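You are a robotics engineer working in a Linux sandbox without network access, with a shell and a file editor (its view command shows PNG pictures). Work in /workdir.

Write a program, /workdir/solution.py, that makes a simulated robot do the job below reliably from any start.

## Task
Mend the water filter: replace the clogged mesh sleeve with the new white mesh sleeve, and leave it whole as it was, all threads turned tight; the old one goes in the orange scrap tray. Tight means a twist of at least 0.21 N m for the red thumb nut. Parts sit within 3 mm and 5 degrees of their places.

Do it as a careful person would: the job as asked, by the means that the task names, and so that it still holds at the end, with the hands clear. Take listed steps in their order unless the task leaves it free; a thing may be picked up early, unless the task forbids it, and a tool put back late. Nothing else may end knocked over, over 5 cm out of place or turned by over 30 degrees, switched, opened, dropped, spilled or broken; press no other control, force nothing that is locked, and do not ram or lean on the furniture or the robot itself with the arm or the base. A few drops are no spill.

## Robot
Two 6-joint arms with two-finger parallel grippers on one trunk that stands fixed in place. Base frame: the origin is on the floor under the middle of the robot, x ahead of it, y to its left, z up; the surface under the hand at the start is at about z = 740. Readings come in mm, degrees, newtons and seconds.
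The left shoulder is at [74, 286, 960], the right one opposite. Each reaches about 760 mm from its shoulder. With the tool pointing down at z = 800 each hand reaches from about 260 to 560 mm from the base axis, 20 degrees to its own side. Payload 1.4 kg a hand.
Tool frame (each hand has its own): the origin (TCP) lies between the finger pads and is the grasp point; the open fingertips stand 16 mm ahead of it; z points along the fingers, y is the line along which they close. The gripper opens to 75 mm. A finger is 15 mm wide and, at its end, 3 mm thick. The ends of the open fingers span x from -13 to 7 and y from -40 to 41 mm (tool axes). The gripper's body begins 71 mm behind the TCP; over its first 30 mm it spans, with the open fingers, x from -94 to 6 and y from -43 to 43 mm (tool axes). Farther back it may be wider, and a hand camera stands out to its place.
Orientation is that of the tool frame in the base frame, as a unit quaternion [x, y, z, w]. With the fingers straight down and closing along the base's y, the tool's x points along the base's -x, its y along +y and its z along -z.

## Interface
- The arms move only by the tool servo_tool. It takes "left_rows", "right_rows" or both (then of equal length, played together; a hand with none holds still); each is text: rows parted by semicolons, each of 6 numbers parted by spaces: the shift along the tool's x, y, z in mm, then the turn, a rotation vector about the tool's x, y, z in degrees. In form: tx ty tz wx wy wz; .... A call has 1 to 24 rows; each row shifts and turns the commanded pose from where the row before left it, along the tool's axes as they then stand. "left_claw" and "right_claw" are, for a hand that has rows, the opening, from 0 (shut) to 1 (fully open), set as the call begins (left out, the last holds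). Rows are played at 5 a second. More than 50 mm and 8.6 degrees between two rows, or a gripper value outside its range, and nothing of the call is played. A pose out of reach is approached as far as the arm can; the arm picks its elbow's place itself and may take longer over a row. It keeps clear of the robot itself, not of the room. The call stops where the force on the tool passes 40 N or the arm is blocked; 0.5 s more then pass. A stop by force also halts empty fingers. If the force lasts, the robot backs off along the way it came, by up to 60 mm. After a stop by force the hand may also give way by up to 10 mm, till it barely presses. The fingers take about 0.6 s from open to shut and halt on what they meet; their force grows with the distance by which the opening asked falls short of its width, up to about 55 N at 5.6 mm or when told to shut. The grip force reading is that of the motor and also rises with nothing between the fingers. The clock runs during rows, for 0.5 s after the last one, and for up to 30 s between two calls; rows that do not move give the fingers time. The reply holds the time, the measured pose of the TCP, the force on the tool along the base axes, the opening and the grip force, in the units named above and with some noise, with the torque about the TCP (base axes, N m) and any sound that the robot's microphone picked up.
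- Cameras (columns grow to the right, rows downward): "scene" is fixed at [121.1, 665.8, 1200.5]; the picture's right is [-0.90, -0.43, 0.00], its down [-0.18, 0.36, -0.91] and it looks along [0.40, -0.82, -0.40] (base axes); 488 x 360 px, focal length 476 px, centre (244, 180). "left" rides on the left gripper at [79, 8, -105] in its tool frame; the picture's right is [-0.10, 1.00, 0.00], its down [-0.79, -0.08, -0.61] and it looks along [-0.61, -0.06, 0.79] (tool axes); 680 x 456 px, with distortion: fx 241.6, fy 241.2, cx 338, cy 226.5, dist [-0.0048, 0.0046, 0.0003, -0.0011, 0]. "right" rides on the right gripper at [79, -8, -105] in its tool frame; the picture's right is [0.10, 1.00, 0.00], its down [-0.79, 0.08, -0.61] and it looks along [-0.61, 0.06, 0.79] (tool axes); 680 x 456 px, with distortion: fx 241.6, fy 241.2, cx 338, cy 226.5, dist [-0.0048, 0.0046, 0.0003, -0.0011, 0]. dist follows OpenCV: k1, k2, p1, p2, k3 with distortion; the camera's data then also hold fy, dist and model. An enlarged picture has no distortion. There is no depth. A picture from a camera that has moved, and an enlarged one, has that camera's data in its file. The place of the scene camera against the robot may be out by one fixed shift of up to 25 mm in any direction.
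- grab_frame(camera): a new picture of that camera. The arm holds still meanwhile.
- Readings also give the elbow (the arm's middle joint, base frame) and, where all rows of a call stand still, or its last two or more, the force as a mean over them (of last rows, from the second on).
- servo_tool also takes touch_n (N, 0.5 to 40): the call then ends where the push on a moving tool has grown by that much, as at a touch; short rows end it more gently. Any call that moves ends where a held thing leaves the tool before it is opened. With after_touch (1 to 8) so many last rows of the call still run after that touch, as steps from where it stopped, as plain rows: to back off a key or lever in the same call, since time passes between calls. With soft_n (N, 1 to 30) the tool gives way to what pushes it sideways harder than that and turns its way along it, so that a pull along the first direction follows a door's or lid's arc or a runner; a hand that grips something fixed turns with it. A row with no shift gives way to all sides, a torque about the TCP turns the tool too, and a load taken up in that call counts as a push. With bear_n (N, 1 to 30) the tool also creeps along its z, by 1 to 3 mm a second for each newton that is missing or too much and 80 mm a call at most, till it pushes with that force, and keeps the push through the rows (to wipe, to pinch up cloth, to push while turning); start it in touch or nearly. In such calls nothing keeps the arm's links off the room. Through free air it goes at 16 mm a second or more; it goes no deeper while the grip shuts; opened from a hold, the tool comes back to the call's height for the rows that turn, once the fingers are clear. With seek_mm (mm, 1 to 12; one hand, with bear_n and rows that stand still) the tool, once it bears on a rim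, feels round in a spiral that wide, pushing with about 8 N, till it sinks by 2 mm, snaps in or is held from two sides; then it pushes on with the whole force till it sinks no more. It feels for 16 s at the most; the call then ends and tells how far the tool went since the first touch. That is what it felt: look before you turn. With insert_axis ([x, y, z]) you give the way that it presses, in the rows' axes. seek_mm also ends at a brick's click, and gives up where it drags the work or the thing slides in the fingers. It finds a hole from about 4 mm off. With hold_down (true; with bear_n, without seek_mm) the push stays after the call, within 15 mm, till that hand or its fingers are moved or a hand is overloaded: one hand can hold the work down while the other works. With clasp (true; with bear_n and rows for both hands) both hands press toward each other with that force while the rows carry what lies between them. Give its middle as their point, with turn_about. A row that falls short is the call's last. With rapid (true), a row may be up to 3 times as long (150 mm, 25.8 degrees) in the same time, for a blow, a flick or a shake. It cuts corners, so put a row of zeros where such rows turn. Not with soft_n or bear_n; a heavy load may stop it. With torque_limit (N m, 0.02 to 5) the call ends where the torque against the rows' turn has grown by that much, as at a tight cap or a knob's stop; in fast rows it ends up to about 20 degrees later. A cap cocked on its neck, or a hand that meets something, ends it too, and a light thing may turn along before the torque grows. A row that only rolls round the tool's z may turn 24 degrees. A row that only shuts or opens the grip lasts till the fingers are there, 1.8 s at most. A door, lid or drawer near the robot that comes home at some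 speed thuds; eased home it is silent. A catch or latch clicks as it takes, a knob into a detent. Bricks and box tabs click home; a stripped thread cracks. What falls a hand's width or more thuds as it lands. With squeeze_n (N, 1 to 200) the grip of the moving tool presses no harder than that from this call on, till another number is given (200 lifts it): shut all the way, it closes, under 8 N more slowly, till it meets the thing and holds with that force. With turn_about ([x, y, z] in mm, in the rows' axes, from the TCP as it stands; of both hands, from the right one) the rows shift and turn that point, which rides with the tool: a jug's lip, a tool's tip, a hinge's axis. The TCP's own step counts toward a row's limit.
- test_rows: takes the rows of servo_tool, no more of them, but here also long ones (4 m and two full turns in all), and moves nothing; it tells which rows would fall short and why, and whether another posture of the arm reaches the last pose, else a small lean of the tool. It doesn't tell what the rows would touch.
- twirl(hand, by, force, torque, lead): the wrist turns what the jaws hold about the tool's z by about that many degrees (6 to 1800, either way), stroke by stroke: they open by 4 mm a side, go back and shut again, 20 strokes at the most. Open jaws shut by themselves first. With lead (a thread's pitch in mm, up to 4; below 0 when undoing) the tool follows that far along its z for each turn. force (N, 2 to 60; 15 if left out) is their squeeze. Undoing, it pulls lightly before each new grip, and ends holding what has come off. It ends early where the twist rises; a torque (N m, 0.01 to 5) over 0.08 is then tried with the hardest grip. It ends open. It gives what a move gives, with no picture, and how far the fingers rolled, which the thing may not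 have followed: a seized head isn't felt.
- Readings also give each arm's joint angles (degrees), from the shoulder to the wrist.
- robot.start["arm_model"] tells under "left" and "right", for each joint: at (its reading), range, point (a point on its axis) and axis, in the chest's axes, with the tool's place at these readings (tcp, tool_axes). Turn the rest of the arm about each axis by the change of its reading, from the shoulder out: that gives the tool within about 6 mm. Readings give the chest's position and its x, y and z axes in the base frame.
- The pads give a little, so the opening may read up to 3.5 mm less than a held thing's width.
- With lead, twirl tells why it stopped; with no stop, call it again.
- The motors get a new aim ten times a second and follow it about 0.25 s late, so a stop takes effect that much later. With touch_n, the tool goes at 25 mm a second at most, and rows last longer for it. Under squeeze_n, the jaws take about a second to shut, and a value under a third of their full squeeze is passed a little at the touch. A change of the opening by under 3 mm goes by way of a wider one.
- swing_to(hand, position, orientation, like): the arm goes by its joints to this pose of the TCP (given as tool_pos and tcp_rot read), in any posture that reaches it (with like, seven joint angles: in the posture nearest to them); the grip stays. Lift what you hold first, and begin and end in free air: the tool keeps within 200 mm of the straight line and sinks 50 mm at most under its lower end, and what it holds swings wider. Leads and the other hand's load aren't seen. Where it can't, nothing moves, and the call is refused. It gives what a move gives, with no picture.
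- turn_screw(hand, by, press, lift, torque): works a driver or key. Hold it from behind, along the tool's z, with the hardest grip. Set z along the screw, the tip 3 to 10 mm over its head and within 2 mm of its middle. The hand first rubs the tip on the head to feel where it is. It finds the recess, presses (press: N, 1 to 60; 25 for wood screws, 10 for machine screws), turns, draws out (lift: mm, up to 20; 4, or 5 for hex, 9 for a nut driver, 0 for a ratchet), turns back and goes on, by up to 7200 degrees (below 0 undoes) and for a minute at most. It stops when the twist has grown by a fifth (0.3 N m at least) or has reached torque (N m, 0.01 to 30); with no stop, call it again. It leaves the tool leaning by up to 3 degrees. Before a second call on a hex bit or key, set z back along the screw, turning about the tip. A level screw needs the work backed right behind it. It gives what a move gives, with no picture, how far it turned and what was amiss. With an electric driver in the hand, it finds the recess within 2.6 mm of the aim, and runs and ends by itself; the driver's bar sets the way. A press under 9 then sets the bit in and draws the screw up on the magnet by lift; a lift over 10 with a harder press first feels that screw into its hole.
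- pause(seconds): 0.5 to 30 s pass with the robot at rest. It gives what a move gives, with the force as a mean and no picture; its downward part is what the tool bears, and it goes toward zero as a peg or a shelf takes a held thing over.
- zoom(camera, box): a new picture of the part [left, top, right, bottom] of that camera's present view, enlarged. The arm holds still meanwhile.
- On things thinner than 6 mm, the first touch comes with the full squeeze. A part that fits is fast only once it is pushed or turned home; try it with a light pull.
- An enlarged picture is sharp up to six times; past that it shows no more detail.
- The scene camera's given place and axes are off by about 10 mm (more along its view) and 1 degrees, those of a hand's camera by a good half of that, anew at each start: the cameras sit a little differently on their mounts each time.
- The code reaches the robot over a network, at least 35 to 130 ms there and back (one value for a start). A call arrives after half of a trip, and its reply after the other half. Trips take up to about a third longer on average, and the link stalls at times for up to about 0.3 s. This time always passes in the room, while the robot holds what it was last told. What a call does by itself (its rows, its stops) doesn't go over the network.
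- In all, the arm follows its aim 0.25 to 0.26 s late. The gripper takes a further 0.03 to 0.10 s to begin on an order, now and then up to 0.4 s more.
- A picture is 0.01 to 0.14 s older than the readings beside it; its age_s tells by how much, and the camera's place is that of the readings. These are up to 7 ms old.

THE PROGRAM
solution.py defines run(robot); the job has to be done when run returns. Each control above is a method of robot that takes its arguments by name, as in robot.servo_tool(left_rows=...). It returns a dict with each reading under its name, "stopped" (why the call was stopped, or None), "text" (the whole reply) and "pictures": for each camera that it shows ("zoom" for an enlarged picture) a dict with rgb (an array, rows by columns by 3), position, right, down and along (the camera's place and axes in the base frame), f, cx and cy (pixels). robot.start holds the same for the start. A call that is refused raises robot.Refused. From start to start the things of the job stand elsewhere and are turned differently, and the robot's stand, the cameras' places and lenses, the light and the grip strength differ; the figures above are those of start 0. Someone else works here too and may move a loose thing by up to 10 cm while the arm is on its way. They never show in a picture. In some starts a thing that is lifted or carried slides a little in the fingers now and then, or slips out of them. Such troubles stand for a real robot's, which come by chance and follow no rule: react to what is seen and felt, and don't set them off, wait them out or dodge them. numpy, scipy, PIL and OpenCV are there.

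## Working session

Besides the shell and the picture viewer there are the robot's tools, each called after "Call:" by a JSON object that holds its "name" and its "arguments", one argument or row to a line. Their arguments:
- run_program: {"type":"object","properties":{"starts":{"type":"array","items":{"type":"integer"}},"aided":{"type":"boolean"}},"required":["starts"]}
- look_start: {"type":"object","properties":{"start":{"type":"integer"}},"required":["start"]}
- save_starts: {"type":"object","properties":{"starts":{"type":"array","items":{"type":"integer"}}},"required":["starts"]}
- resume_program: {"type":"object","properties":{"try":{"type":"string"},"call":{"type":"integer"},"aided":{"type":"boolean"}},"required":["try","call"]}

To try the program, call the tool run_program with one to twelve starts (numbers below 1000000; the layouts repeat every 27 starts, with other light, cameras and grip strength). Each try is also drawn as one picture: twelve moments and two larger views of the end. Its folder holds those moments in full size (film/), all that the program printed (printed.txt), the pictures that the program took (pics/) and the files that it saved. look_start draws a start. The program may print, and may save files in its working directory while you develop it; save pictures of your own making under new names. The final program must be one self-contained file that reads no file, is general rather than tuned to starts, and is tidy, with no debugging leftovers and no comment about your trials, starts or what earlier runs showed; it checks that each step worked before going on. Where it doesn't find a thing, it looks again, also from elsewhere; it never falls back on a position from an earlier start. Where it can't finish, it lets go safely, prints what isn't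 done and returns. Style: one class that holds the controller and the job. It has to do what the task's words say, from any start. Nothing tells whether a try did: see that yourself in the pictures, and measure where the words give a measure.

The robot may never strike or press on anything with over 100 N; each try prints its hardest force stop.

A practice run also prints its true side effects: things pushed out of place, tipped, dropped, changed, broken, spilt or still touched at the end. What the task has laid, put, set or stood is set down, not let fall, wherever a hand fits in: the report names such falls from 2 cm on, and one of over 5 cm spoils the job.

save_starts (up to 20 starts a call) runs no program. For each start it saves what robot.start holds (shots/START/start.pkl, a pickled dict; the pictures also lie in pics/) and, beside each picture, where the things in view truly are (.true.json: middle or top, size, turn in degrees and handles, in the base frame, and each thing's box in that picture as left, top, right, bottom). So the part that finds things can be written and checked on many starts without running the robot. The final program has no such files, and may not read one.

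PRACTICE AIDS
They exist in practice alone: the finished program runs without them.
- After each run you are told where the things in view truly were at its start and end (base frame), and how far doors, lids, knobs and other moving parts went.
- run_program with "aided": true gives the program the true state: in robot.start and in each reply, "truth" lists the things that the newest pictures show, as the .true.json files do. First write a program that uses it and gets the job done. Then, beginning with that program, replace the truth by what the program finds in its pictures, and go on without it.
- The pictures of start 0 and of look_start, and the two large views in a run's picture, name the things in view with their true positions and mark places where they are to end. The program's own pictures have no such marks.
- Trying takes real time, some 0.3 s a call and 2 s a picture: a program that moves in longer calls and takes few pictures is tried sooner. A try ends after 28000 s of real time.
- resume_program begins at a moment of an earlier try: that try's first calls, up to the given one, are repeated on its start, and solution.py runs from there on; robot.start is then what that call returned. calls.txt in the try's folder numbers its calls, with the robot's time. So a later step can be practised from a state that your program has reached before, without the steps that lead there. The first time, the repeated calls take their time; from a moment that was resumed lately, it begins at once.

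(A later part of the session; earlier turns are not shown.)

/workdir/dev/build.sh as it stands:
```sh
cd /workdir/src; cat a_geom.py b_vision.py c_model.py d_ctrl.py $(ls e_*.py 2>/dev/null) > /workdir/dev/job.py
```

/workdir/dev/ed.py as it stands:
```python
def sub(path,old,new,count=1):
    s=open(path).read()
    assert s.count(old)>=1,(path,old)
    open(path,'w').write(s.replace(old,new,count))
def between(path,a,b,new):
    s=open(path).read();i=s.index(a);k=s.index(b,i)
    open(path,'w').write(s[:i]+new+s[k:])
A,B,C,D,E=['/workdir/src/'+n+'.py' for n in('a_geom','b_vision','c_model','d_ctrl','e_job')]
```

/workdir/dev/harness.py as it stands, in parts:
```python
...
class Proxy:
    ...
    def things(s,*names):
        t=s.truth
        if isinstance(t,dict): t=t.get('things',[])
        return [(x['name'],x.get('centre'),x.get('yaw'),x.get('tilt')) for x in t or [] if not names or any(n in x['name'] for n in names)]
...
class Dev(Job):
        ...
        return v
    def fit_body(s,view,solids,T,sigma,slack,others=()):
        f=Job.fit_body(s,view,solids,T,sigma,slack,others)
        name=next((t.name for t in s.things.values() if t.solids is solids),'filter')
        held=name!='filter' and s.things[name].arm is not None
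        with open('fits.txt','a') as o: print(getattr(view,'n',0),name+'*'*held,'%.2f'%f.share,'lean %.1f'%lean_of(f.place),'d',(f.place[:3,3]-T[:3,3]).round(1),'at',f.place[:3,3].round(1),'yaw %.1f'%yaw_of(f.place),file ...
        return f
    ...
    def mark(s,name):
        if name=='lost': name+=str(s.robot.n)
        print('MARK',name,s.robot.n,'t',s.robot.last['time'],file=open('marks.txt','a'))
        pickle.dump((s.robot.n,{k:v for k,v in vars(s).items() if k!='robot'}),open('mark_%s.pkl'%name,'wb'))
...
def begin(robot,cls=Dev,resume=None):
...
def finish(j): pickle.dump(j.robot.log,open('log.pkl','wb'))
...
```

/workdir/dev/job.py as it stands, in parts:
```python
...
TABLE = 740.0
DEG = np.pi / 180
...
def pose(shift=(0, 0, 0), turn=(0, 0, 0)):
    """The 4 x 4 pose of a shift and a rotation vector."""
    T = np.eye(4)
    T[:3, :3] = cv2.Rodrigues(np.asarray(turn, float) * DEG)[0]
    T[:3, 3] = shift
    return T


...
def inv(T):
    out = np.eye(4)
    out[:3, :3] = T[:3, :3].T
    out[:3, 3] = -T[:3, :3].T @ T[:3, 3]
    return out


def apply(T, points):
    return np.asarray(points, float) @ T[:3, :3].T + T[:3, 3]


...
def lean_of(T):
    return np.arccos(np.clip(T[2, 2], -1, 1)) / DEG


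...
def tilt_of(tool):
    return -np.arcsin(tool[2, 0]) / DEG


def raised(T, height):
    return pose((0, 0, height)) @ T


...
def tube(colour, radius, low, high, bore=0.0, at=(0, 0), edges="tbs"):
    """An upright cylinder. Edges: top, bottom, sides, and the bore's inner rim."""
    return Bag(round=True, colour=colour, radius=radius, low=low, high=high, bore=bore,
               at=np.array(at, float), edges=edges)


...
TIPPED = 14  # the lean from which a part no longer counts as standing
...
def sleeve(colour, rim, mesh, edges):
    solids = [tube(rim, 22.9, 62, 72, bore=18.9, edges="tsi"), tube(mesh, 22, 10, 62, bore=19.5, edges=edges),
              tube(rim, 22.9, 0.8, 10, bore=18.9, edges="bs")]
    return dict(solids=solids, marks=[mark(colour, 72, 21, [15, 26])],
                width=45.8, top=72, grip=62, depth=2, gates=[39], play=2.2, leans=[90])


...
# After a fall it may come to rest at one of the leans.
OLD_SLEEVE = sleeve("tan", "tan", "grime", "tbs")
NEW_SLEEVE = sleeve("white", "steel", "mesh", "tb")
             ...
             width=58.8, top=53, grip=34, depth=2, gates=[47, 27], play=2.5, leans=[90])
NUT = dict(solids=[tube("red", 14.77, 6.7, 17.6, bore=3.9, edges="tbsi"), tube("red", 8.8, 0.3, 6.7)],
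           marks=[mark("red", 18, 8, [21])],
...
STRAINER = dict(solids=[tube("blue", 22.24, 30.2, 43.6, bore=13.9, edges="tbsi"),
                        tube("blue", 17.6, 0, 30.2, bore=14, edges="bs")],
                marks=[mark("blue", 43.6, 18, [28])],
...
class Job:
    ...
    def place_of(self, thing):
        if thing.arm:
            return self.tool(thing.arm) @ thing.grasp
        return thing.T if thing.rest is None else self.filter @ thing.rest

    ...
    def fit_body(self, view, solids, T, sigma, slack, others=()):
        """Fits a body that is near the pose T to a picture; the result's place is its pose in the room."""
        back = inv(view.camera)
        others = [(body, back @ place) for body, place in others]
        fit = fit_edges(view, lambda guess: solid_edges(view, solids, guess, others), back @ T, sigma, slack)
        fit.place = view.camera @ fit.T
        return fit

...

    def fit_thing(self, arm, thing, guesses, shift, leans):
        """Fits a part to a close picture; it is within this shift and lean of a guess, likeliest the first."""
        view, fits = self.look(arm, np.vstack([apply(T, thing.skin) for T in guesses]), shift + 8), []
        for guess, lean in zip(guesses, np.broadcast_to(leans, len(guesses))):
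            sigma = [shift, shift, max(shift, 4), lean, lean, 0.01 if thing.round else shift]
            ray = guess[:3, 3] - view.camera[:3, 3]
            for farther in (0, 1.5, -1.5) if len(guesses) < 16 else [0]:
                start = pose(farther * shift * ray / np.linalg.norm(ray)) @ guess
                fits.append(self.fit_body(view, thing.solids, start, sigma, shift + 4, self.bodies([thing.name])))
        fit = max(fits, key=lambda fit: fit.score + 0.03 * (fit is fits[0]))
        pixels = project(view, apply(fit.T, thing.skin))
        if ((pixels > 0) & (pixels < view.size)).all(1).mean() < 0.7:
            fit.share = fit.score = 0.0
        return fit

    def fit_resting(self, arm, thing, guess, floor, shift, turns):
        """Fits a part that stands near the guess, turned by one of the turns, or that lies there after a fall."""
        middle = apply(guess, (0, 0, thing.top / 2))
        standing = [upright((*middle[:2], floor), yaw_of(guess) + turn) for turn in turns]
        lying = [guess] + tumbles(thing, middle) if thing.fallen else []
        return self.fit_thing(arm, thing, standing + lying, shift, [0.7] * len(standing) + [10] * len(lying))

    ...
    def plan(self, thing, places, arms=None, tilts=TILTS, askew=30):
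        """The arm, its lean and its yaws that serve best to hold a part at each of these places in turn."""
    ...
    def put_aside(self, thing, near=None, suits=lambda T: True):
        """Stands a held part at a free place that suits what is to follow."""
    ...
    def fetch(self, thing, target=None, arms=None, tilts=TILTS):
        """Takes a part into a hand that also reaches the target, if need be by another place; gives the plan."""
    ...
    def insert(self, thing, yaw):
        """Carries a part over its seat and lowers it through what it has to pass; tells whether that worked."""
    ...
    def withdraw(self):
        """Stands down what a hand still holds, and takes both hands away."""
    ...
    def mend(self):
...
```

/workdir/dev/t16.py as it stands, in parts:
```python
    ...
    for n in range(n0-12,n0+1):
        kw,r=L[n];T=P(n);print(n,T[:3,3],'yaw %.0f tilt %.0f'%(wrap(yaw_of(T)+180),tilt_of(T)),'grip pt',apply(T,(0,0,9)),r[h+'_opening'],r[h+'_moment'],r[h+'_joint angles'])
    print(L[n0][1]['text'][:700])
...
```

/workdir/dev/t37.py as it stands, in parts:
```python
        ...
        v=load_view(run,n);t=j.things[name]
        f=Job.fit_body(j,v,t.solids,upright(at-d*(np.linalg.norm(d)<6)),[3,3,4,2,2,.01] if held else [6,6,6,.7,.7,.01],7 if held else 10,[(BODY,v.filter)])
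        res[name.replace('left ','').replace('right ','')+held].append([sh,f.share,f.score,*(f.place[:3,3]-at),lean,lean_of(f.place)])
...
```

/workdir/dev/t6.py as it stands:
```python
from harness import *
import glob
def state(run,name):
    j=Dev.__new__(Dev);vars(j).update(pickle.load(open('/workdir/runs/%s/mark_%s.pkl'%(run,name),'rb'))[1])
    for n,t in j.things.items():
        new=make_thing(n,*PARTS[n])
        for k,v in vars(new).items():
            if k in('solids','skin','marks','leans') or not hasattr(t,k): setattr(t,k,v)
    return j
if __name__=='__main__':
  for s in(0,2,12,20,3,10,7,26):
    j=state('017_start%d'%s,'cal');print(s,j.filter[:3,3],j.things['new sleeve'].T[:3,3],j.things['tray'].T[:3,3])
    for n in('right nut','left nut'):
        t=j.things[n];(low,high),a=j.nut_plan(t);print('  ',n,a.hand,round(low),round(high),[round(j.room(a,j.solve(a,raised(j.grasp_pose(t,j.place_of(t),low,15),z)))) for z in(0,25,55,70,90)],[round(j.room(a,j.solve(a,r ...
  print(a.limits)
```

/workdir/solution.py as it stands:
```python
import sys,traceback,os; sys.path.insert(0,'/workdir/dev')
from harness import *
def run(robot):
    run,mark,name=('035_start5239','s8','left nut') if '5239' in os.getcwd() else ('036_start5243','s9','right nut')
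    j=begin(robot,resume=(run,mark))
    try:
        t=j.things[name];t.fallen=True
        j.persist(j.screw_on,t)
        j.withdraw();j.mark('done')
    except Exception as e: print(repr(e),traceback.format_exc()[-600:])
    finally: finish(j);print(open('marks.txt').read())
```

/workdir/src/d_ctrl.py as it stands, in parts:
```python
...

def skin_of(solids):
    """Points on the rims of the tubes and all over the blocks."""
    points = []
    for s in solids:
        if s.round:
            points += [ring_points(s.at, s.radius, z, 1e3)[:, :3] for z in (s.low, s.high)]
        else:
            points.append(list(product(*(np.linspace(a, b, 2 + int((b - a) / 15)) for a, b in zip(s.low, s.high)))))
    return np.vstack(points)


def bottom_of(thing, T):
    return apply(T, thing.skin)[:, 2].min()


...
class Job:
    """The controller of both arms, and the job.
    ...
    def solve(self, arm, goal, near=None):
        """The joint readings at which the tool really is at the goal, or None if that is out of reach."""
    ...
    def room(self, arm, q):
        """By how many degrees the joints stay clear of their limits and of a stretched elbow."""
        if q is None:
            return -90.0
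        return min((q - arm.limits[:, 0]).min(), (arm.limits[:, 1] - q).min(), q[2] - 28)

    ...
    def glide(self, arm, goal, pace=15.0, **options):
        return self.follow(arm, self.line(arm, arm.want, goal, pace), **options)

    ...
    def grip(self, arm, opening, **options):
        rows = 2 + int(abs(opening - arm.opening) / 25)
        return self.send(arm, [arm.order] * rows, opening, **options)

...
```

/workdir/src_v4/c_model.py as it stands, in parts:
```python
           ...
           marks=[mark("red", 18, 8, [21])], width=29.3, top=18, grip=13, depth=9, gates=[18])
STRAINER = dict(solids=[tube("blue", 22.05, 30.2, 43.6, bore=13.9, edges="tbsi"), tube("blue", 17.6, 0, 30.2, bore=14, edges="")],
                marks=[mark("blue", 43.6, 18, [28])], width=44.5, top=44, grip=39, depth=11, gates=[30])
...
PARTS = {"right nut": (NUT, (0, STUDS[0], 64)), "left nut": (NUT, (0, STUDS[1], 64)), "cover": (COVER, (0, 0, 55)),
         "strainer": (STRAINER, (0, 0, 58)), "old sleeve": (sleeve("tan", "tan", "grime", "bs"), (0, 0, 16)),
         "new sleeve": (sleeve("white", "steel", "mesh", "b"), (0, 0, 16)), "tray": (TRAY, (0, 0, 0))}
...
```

View /workdir/dev/m.png

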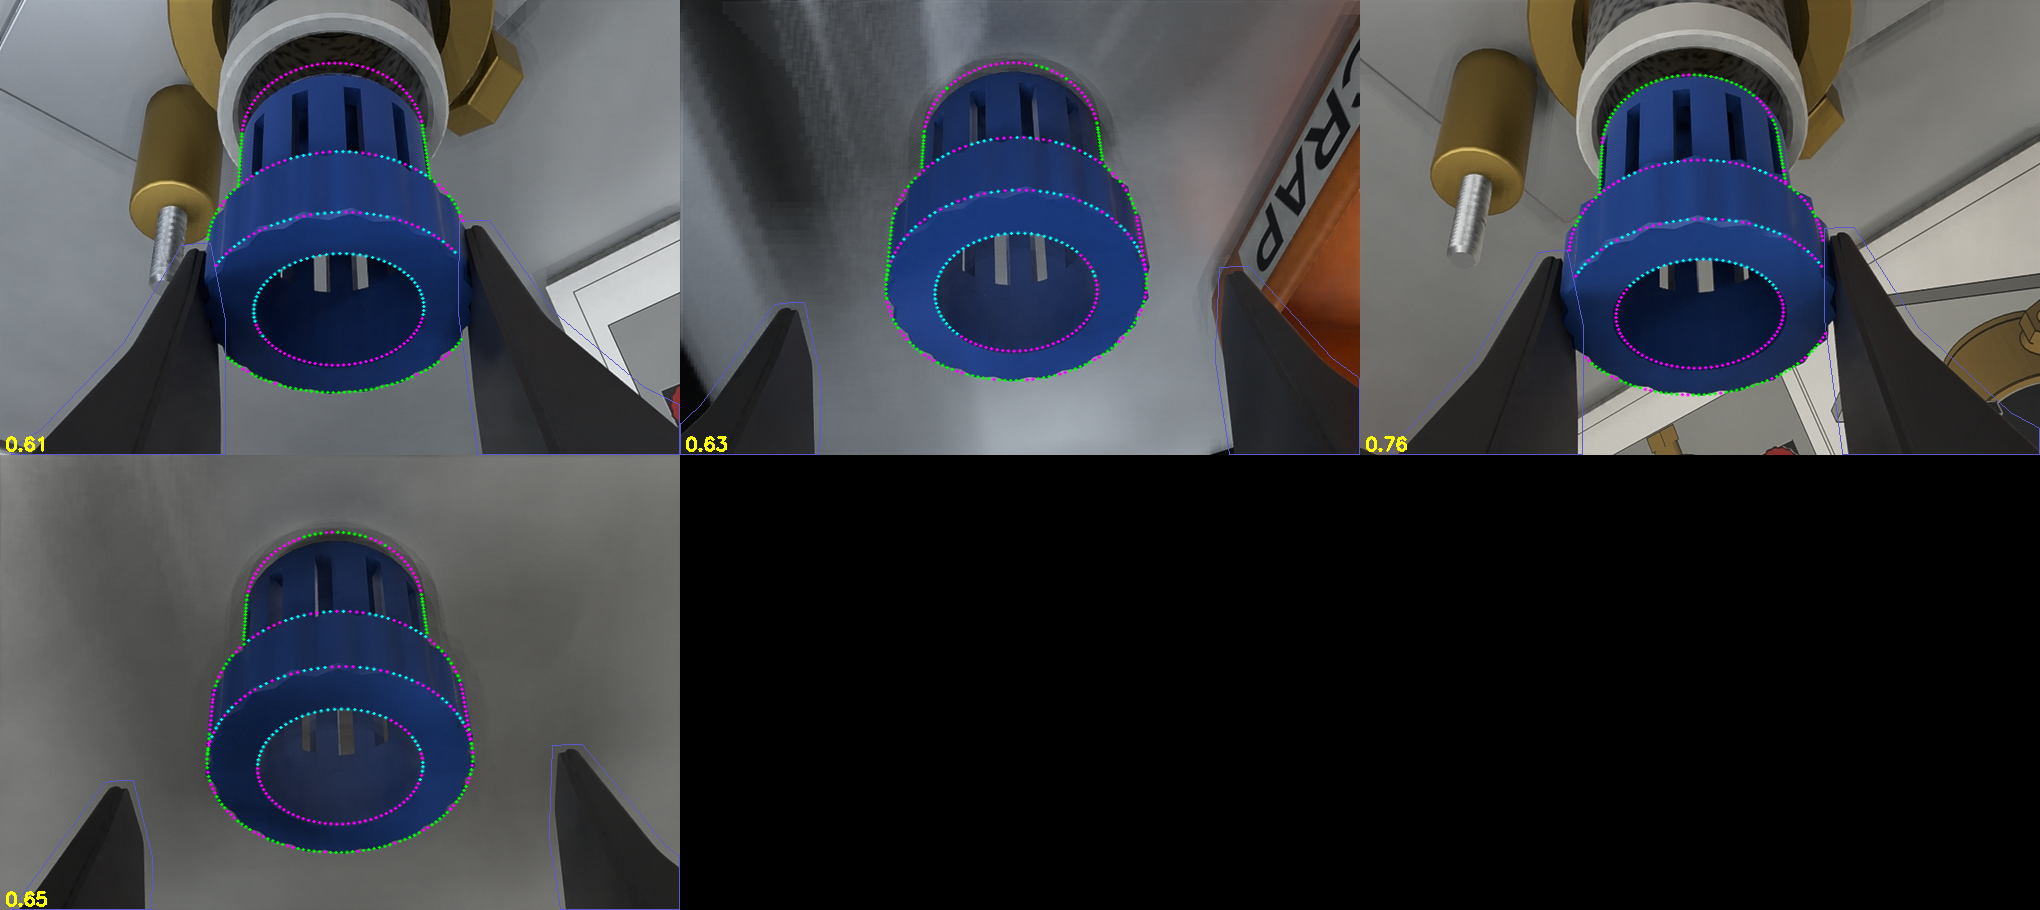

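```bash
cd /workdir; export OMP_NUM_THREADS=1; PYTHONPATH=dev python3 - <<'E'
from ed import *
sub(C,'sleeve("tan", "tan", "grime", "tbs")','sleeve("tan", "tan", "grime", "bs")')
sub(C,'tube("red", 8.8, 0.3, 6.7)]','tube("red", 8.8, 0, 6.7, edges="")]')
sub(C,'''                        tube("blue", 17.6, 0, 30.2, bore=14, edges="bs")],''','''                        tube("blue", 17.6, 0, 30.2, bore=14, edges="")],''')
sub(D,'''def skin_of(solids):''','''def outlined(solids):
    """The same solids, with the rough outline of each chamfered foot; it tells which way a fallen part lies."""
    return [s if s.edges else tube(s.colour, s.radius, s.low + 0.08 * s.high, s.high, s.bore, edges="bs") for s in solids]


def skin_of(solids):''')
sub(E,'def fit_thing(self, arm, thing, guesses, shift, leans):','def fit_thing(self, arm, thing, guesses, shift, leans, rough=False):')
sub(E,'''        for guess, lean in zip(guesses, np.broadcast_to(leans, len(guesses))):''','''        solids = outlined(thing.solids) if rough else thing.solids
        for guess, lean in zip(guesses, np.broadcast_to(leans, len(guesses))):''')
sub(E,'fits.append(self.fit_body(view, thing.solids, start,','fits.append(self.fit_body(view, solids, start,')
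sub(E,'''        return self.fit_thing(arm, thing, standing + lying, shift, [0.7] * len(standing) + [10] * len(lying))''','''        leans = [0.7] * len(standing) + [10] * len(lying)
        return self.fit_thing(arm, thing, standing + lying, shift, leans, thing.fallen)''')
E
bash dev/build.sh; awk 'length>120' src/*.py; cd dev; sed -e 's/Job.fit_body(j,v,t.solids,/Job.fit_body(j,v,outlined(t.solids),/' t37.py > t39.py; (python3 t37.py 0 > d0.txt & python3 t39.py 0 > d1.txt; wait); cat d0.txt; grep -v sleeve d1.txt
```

```text
    return [s if s.edges else tube(s.colour, s.radius, s.low + 0.08 * s.high, s.high, s.bore, edges="bs") for s in solids]
new sleeve   36 old [0.95 0.96 1.  ] new [0.93 0.96 0.99] score [1.76 1.78 1.88] d [ 0.01 -0.   -0.05] [0.04 0.14 0.2 ] lean [0.45 0.8  1.  ] [0.43 0.81 0.99]
new sleeve*  42 old [0.91 0.93 0.99] new [0.7  0.91 0.99] score [1.31 1.6  1.8 ] d [-0.04 -0.05  0.07] [0.04 0.26 1.4 ] lean [0.4  1.49 2.2 ] [0.41 1.22 1.47]
nut          99 old [0.61 0.64 0.86] new [0.61 0.62 0.85] score [1.03 1.05 1.64] d [-0.07 -0.05  0.22] [0.15 0.8  1.55] lean [0.1 0.3 0.4] [0.16 0.32 0.39]
nut*         65 old [0.81 0.88 0.94] new [0.82 0.93 0.97] score [1.56 1.69 1.79] d [ 0.06  0.02 -0.04] [0.19 0.44 0.65] lean [0.5  1.18 1.4 ] [0.41 0.89 1.29]
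old sleeve   12 old [0.88 0.89 0.94] new [0.17 0.24 0.39] score [0.35 0.48 0.74] d [ 2.5  -0.51  5.31] [2.68 4.41 5.77] lean [0.25 0.4  0.4 ] [0.52 0.84 0.87]
old sleeve*  24 old [0.77 0.78 0.88] new [0.62 0.65 0.77] score [1.25 1.27 1.48] d [-0.04  0.02  0.03] [0.07 0.15 0.16] lean [0.3  0.58 0.6 ] [0.33 0.61 0.65]
strainer     74 old [0.55 0.61 0.72] new [0.56 0.6  0.72] score [1.15 1.24 1.32] d [ 0.01 -0.06  0.03] [0.14 0.74 1.02] lean [0.4 0.6 0.7] [0.34 0.52 0.65]
strainer*    75 old [0.57 0.73 0.84] new [0.55 0.71 0.82] score [1.2  1.34 1.49] d [ 0.03  0.01 -0.02] [0.22 0.77 1.58] lean [0.4 1.  2.2] [0.38 0.94 1.25]
nut          99 old [0.61 0.64 0.86] new [0.61 0.62 0.85] score [1.03 1.05 1.64] d [-0.07 -0.05  0.22] [0.14 0.8  1.55] lean [0.1 0.3 0.4] [0.16 0.32 0.39]
nut*         65 old [0.81 0.88 0.94] new [0.72 0.84 0.91] score [1.42 1.6  1.69] d [-0.44 -0.19  0.28] [0.22 2.63 3.84] lean [0.5  1.18 1.4 ] [0.49 1.22 1.42]
strainer     74 old [0.55 0.61 0.72] new [0.56 0.59 0.73] score [1.15 1.23 1.39] d [ 0.37 -1.09 -1.04] [1.71 2.31 2.42] lean [0.4 0.6 0.7] [0.41 0.68 0.92]
strainer*    75 old [0.57 0.73 0.84] new [0.57 0.77 0.87] score [1.21 1.46 1.58] d [ 0.47 -0.29 -0.31] [0.8  1.79 2.09] lean [0.4 1.  2.2] [0.44 0.89 1.32]
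```

```bash
cd /workdir; export OMP_NUM_THREADS=1; PYTHONPATH=dev python3 - <<'E'
from ed import *
sub(D,'tube(s.colour, s.radius, s.low + 0.08 * s.high, s.high, s.bore, edges="bs") for s in solids]','tube(s.colour, s.radius, 0.08 * s.high, s.high, s.bore, edges="bs") for s in solids]')
E
bash dev/build.sh; awk 'length>120' src/*.py; cd dev; sed -i "s/\[(BODY,v.filter)\])/[(BODY,v.filter),(TRAY['solids'],j.things['tray'].T)])/" t37.py; (python3 t37.py 0 > d0.txt & (python3 t33.py; python3 t36.py) > d1.txt; wait); grep sleeve d0.txt; cat d1.txt
```

```text
new sleeve   36 old [0.95 0.96 1.  ] new [0.93 0.96 0.99] score [1.76 1.78 1.88] d [ 0.01 -0.   -0.05] [0.04 0.14 0.2 ] lean [0.45 0.8  1.  ] [0.43 0.81 0.99]
new sleeve*  42 old [0.91 0.93 0.99] new [0.7  0.91 0.99] score [1.31 1.6  1.8 ] d [-0.04 -0.05  0.07] [0.04 0.26 1.4 ] lean [0.4  1.49 2.2 ] [0.41 1.22 1.47]
old sleeve   12 old [0.88 0.89 0.94] new [0.88 0.88 0.93] score [1.78 1.78 1.86] d [ 0.   -0.01  0.  ] [0.03 0.09 0.12] lean [0.25 0.4  0.4 ] [0.21 0.42 0.42]
old sleeve*  24 old [0.77 0.78 0.88] new [0.77 0.78 0.88] score [1.47 1.5  1.7 ] d [ 0.01 -0.    0.02] [0.03 0.06 0.06] lean [0.3  0.58 0.6 ] [0.3  0.61 0.65]
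035_start5239 151 left nut 0.95 1.82 [380.16 -34.17 749.49] bottom 736.1 lean 55 head 179 | next 1.58 lean 33 bottom 745.2 4.4s
(np.float64(1.169591206634421), 'right', np.float64(27.75), [np.float64(358.8989702486183)])
035_start5239 335 left nut 0.89 1.68 [380.81 -32.74 752.71] bottom 739.5 lean 54 head 177 | next 1.34 lean 38 bottom 738.0 7.1s
(np.float64(1.0992776479181732), 'left', np.float64(27.75), [np.float64(356.64758514679727)])
036_start5243 100 right nut 0.93 1.79 [ 341.5  -123.73  740.99] bottom 731.8 lean 1 head -23 | next 1.76 lean 179 bottom 738.0 5.1s
(np.float64(0.2823393475863139), 'right', np.float64(0.0), [np.float64(156.833071608413)]) 0.07789206504821777
036_start5243 391 right nut 0.89 1.68 [ 343.32 -122.78  748.68] bottom 739.9 lean 179 head 148 | next 1.50 lean 0 bottom 732.9 7.5s
(np.float64(-4.892428326733912), 'left', np.float64(-37.0), [np.float64(188.37585546683175)]) 1.6703805923461914
036_start5245 94 right nut 0.90 1.59 [ 267.23 -137.85  748.59] bottom 739.6 lean 0 head -66 | next 1.50 lean 179 bottom 744.4 4.9s
024_start138 241 new sleeve True 1.00 1.74 [280.48 -11.26 764.94] bottom 741.9 lean 90 head 34 | next 1.65 lean 92 bottom 734.0 1.6s
    plan (np.float64(-5.685356824114466), 'left', np.float64(9.25), [np.float64(-145.55374597842)])
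024_start138 251 new sleeve True 1.00 1.80 [282.98  -8.96 763.15] bottom 739.9 lean 89 head -146 | next 1.73 lean 90 bottom 742.5 1.5s
    plan (np.float64(-5.664709334582676), 'left', np.float64(9.25), [np.float64(-146.1606276831542)])
024_start141 323 strainer True 0.77 1.44 [273.41 126.55 758.07] bottom 736.8 lean 84 head 3 | next 0.80 lean 174 bottom 737.0 1.5s
    plan (np.float64(-3.8510087905722274), 'left', np.float64(-0.0), [np.float64(2.9740998612879963)])
024_start141 339 strainer True 0.77 1.47 [273.58 126.34 758.94] bottom 737.6 lean 85 head 5 | next 0.85 lean 80 bottom 738.6 1.8s
    plan (np.float64(-3.8360127560806703), 'left', np.float64(-0.0), [np.float64(4.615398175784198)])
024_start145 259 new sleeve True 1.00 1.89 [284.54 -40.37 763.4 ] bottom 740.2 lean 89 head -144 | next 1.72 lean 90 bottom 742.6 1.8s
    plan (np.float64(-0.10962589307500481), 'left', np.float64(37.0), [np.float64(215.53942457979028)])
024_start145 271 new sleeve True 1.00 1.72 [283.63 -38.88 767.79] bottom 744.9 lean 90 head 36 | next 1.68 lean 89 bottom 740.8 1.9s
    plan (np.float64(0.026934295851536394), 'left', np.float64(37.0), [np.float64(216.4902638916623)])
024_start145 259 new sleeve False 0.28 0.43 [394.57 301.92 760.17] bottom 735.0 lean 94 head -118 | next 0.43 lean 86 bottom 741.6 1.9s
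024_start145 259 new sleeve False 0.41 0.63 [450.71 377.65 779.44] bottom 744.2 lean 0 head 89 | next 0.64 lean 88 bottom 744.4 1.7s
024_start138 251 new sleeve False 0.58 1.01 [536.37 183.73 779.51] bottom 740.9 lean 10 head -81 | next 0.97 lean 90 bottom 744.0 1.8s
```

```bash
cd /workdir; export OMP_NUM_THREADS=1; sed -i 's/0.08 \* s.high/0.04 * s.high/' src/d_ctrl.py; bash dev/build.sh; cd dev; (python3 t39.py 0 > d0.txt & (python3 t36.py) > d1.txt; wait); grep strainer d0.txt d1.txt
cat > sol_tip.py <<'E'
import sys,traceback,os; sys.path.insert(0,'/workdir/dev')
from harness import *
class Enough(BaseException): pass
class Tip(Dev):
    """Practice only: lets parts go in the air, to exercise the recovery."""
    def say(s,*a): print('#%d'%s.robot.n,*a)
    def pose_text(s,t,T): return '%s lean %.0f head %.0f bottom %.0f'%(apply(T,(0,0,t.top/2)).round(),lean_of(T),np.arctan2(T[1,2],T[0,2])/DEG,bottom_of(t,T)-TABLE)
    def set_down(s,t,T):
        if s.todo.get(t.name):
            h,tilt=s.todo[t.name].pop(0);arm=t.arm
            goal=raised(T,h)@inv(t.grasp)
            for a in (tilt,tilt*.8,-tilt*.8,tilt*.6,0):
                g=goal@pose(turn=(0,a,0))
                if s.room(arm,s.solve(arm,g,arm.want))>1: break
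            s.glide(arm,g,20)
            s.say('DROP',t.name,s.pose_text(t,s.place_of(t)))
            s.robot.servo_tool(**{arm.hand+'_rows':'0 0 0 0 0 0;0 0 0 0 0 0;0 0 0 0 0 0',arm.hand+'_claw':min((t.width+12)/75,1)})
            s.grip(arm,0)
        s.say('set down',t.name,s.pose_text(t,T),'tilt %.0f'%tilt_of(T@inv(t.grasp)))
        Dev.set_down(s,t,T)
    def locate(s,arm,t,g,slack=6):
        ok=Dev.locate(s,arm,t,g,slack)
        if t.fallen and ok: s.say('  seen',t.name,s.pose_text(t,t.T),[(x[1],x[3]) for x in s.robot.things(t.name.split()[-1])][:2] if t.name!='cover' else s.robot.things('cover','cap','lid'))
        return ok
    def pick(s,t,plan):
        if t.fallen: s.say('pick',t.name,plan.arm.hand,'tilt %.0f yaw %.0f'%(plan.tilt,plan.yaws[0]))
        Dev.pick(s,t,plan)
    def again(s,t):
        s.fetch(t);s.put_aside(t,np.array([310,s.rng.uniform(-150,100)]));return lean_of(t.T)<TIPPED
    def exercise(s,t):
        if t.name in s.todo:
            while s.todo[t.name] or t.T is None or lean_of(t.T)>TIPPED: Dev.persist(s,s.again,t)
            s.say('UPRIGHT',t.name);del s.todo[t.name]
        if not s.todo: raise Enough
    def note(s,*a):
        if s.robot.n>430 and not getattr(s,'ending',0): s.say('too long');raise Enough
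        return Dev.note(s,*a)
    def persist(s,action,t):
        s.exercise(s.things['new sleeve'])
        Dev.persist(s,action,t)
        s.exercise(t)
def run(robot):
    j=begin(robot,Tip);n=int(os.getcwd().split('start')[-1]);j.rng=np.random.default_rng(n)
    j.todo=[{'new sleeve':[(25,48),(45,40)],'right nut':[(60,45)]},{'right nut':[(70,50),(110,30),(50,55)]},{'left nut':[(80,50)],'cover':[(35,50)]},{'strainer':[(50,50),(80,45)]}][n%4]
    try: j.mend()
    except Enough: j.ending=1;j.mark('done');j.withdraw()
    except Exception: traceback.print_exc(file=sys.stdout)
    finally: finish(j)
E
sed -i "s/name=next((t.name for t in s.things.values() if t.solids is solids),'filter')/name=getattr(s,'fitting',None) if solids[0] is not BODY[0] else 'filter'/" harness.py
python3 - <<'E'
s=open('harness.py').read()
s=s.replace("    def fit_body(s,view","    def fit_thing(s,arm,t,*a,**k):\n        s.fitting=t.name;return Job.fit_thing(s,arm,t,*a,**k)\n    def fit_body(s,view",1)
open('harness.py','w').write(s)
E
cp sol_tip.py ../solution.py; python3 -c "import sol_tip"
```

```text
d0.txt:strainer     74 old [0.55 0.61 0.72] new [0.54 0.57 0.67] score [1.   1.15 1.28] d [ 0.62 -1.53 -1.61] [2.72 3.39 3.64] lean [0.4 0.6 0.7] [0.71 1.14 1.34]
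d0.txt:strainer*    75 old [0.57 0.73 0.84] new [0.56 0.69 0.79] score [1.21 1.32 1.45] d [ 1.25 -0.77 -1.07] [2.17 3.17 3.44] lean [0.4 1.  2.2] [0.8  1.45 1.92]
d1.txt:024_start141 323 strainer True 0.79 1.48 [274.04 126.56 758.03] bottom 737.2 lean 82 head 3 | next 0.84 lean 84 bottom 732.0 1.5s
d1.txt:024_start141 339 strainer True 0.78 1.50 [275.07 126.81 756.37] bottom 735.4 lean 83 head 4 | next 0.78 lean 173 bottom 739.6 1.4s
```

```bash
cd /workdir; export OMP_NUM_THREADS=1; PYTHONPATH=dev python3 - <<'E'
from ed import *
sub(C,'''tube("blue", 17.6, 0, 30.2, bore=14, edges="")],''','''tube("blue", 17.6, 3.5, 30.2, bore=14, edges=""), tube("blue", 15.5, 0, 3.5, bore=14, edges="")],''')
sub(C,'tube("red", 8.8, 0, 6.7, edges="")','tube("red", 8.8, 0.3, 6.7, edges="")')
sub(D,'[s if s.edges else tube(s.colour, s.radius, 0.04 * s.high, s.high, s.bore, edges="bs") for s in solids]','[Bag(**{**vars(s), "edges": s.edges or "bs"}) for s in solids]')
E
bash dev/build.sh; awk 'length>120' src/*.py; cd dev; (python3 t39.py 0 > d0.txt & (python3 t36.py; python3 t37.py 0) > d1.txt; wait); grep strainer d0.txt d1.txt
```

```text
                        tube("blue", 17.6, 3.5, 30.2, bore=14, edges=""), tube("blue", 15.5, 0, 3.5, bore=14, edges="")],
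d0.txt:strainer     74 old [0.55 0.61 0.72] new [0.56 0.6  0.78] score [1.15 1.29 1.44] d [ 0.15 -0.64 -0.59] [0.92 1.45 1.53] lean [0.4 0.6 0.7] [0.27 0.46 0.68]
d0.txt:strainer*    75 old [0.57 0.73 0.84] new [0.55 0.7  0.88] score [1.12 1.47 1.59] d [-0.09 -0.02  0.06] [0.49 1.61 2.78] lean [0.4 1.  2.2] [0.49 0.93 1.15]
d1.txt:024_start141 323 strainer True 0.92 1.73 [275.67 125.96 754.85] bottom 734.3 lean 81 head 4 | next 0.82 lean 84 bottom 725.2 2.1s
d1.txt:024_start141 339 strainer True 0.93 1.74 [275.02 126.47 758.04] bottom 737.5 lean 80 head 4 | next 0.68 lean 178 bottom 748.6 1.8s
d1.txt:strainer     74 old [0.55 0.61 0.72] new [0.56 0.6  0.72] score [1.15 1.24 1.32] d [ 0.01 -0.06  0.03] [0.14 0.74 1.02] lean [0.4 0.6 0.7] [0.34 0.52 0.65]
d1.txt:strainer*    75 old [0.57 0.73 0.84] new [0.55 0.71 0.82] score [1.2  1.34 1.49] d [ 0.03  0.01 -0.02] [0.22 0.77 1.58] lean [0.4 1.  2.2] [0.38 0.94 1.25]
```

```bash
cd /workdir; PYTHONPATH=dev python3 - <<'E'
from ed import *
sub(C,'''bore=14, edges=""), tube("blue", 15.5''','''bore=14, edges=""),
                        tube("blue", 15.5''')
E
bash dev/build.sh; awk 'length>120' src/*.py; cp -r src src_v10; cp dev/sol_tip.py solution.py
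```

```text
(no output)
```

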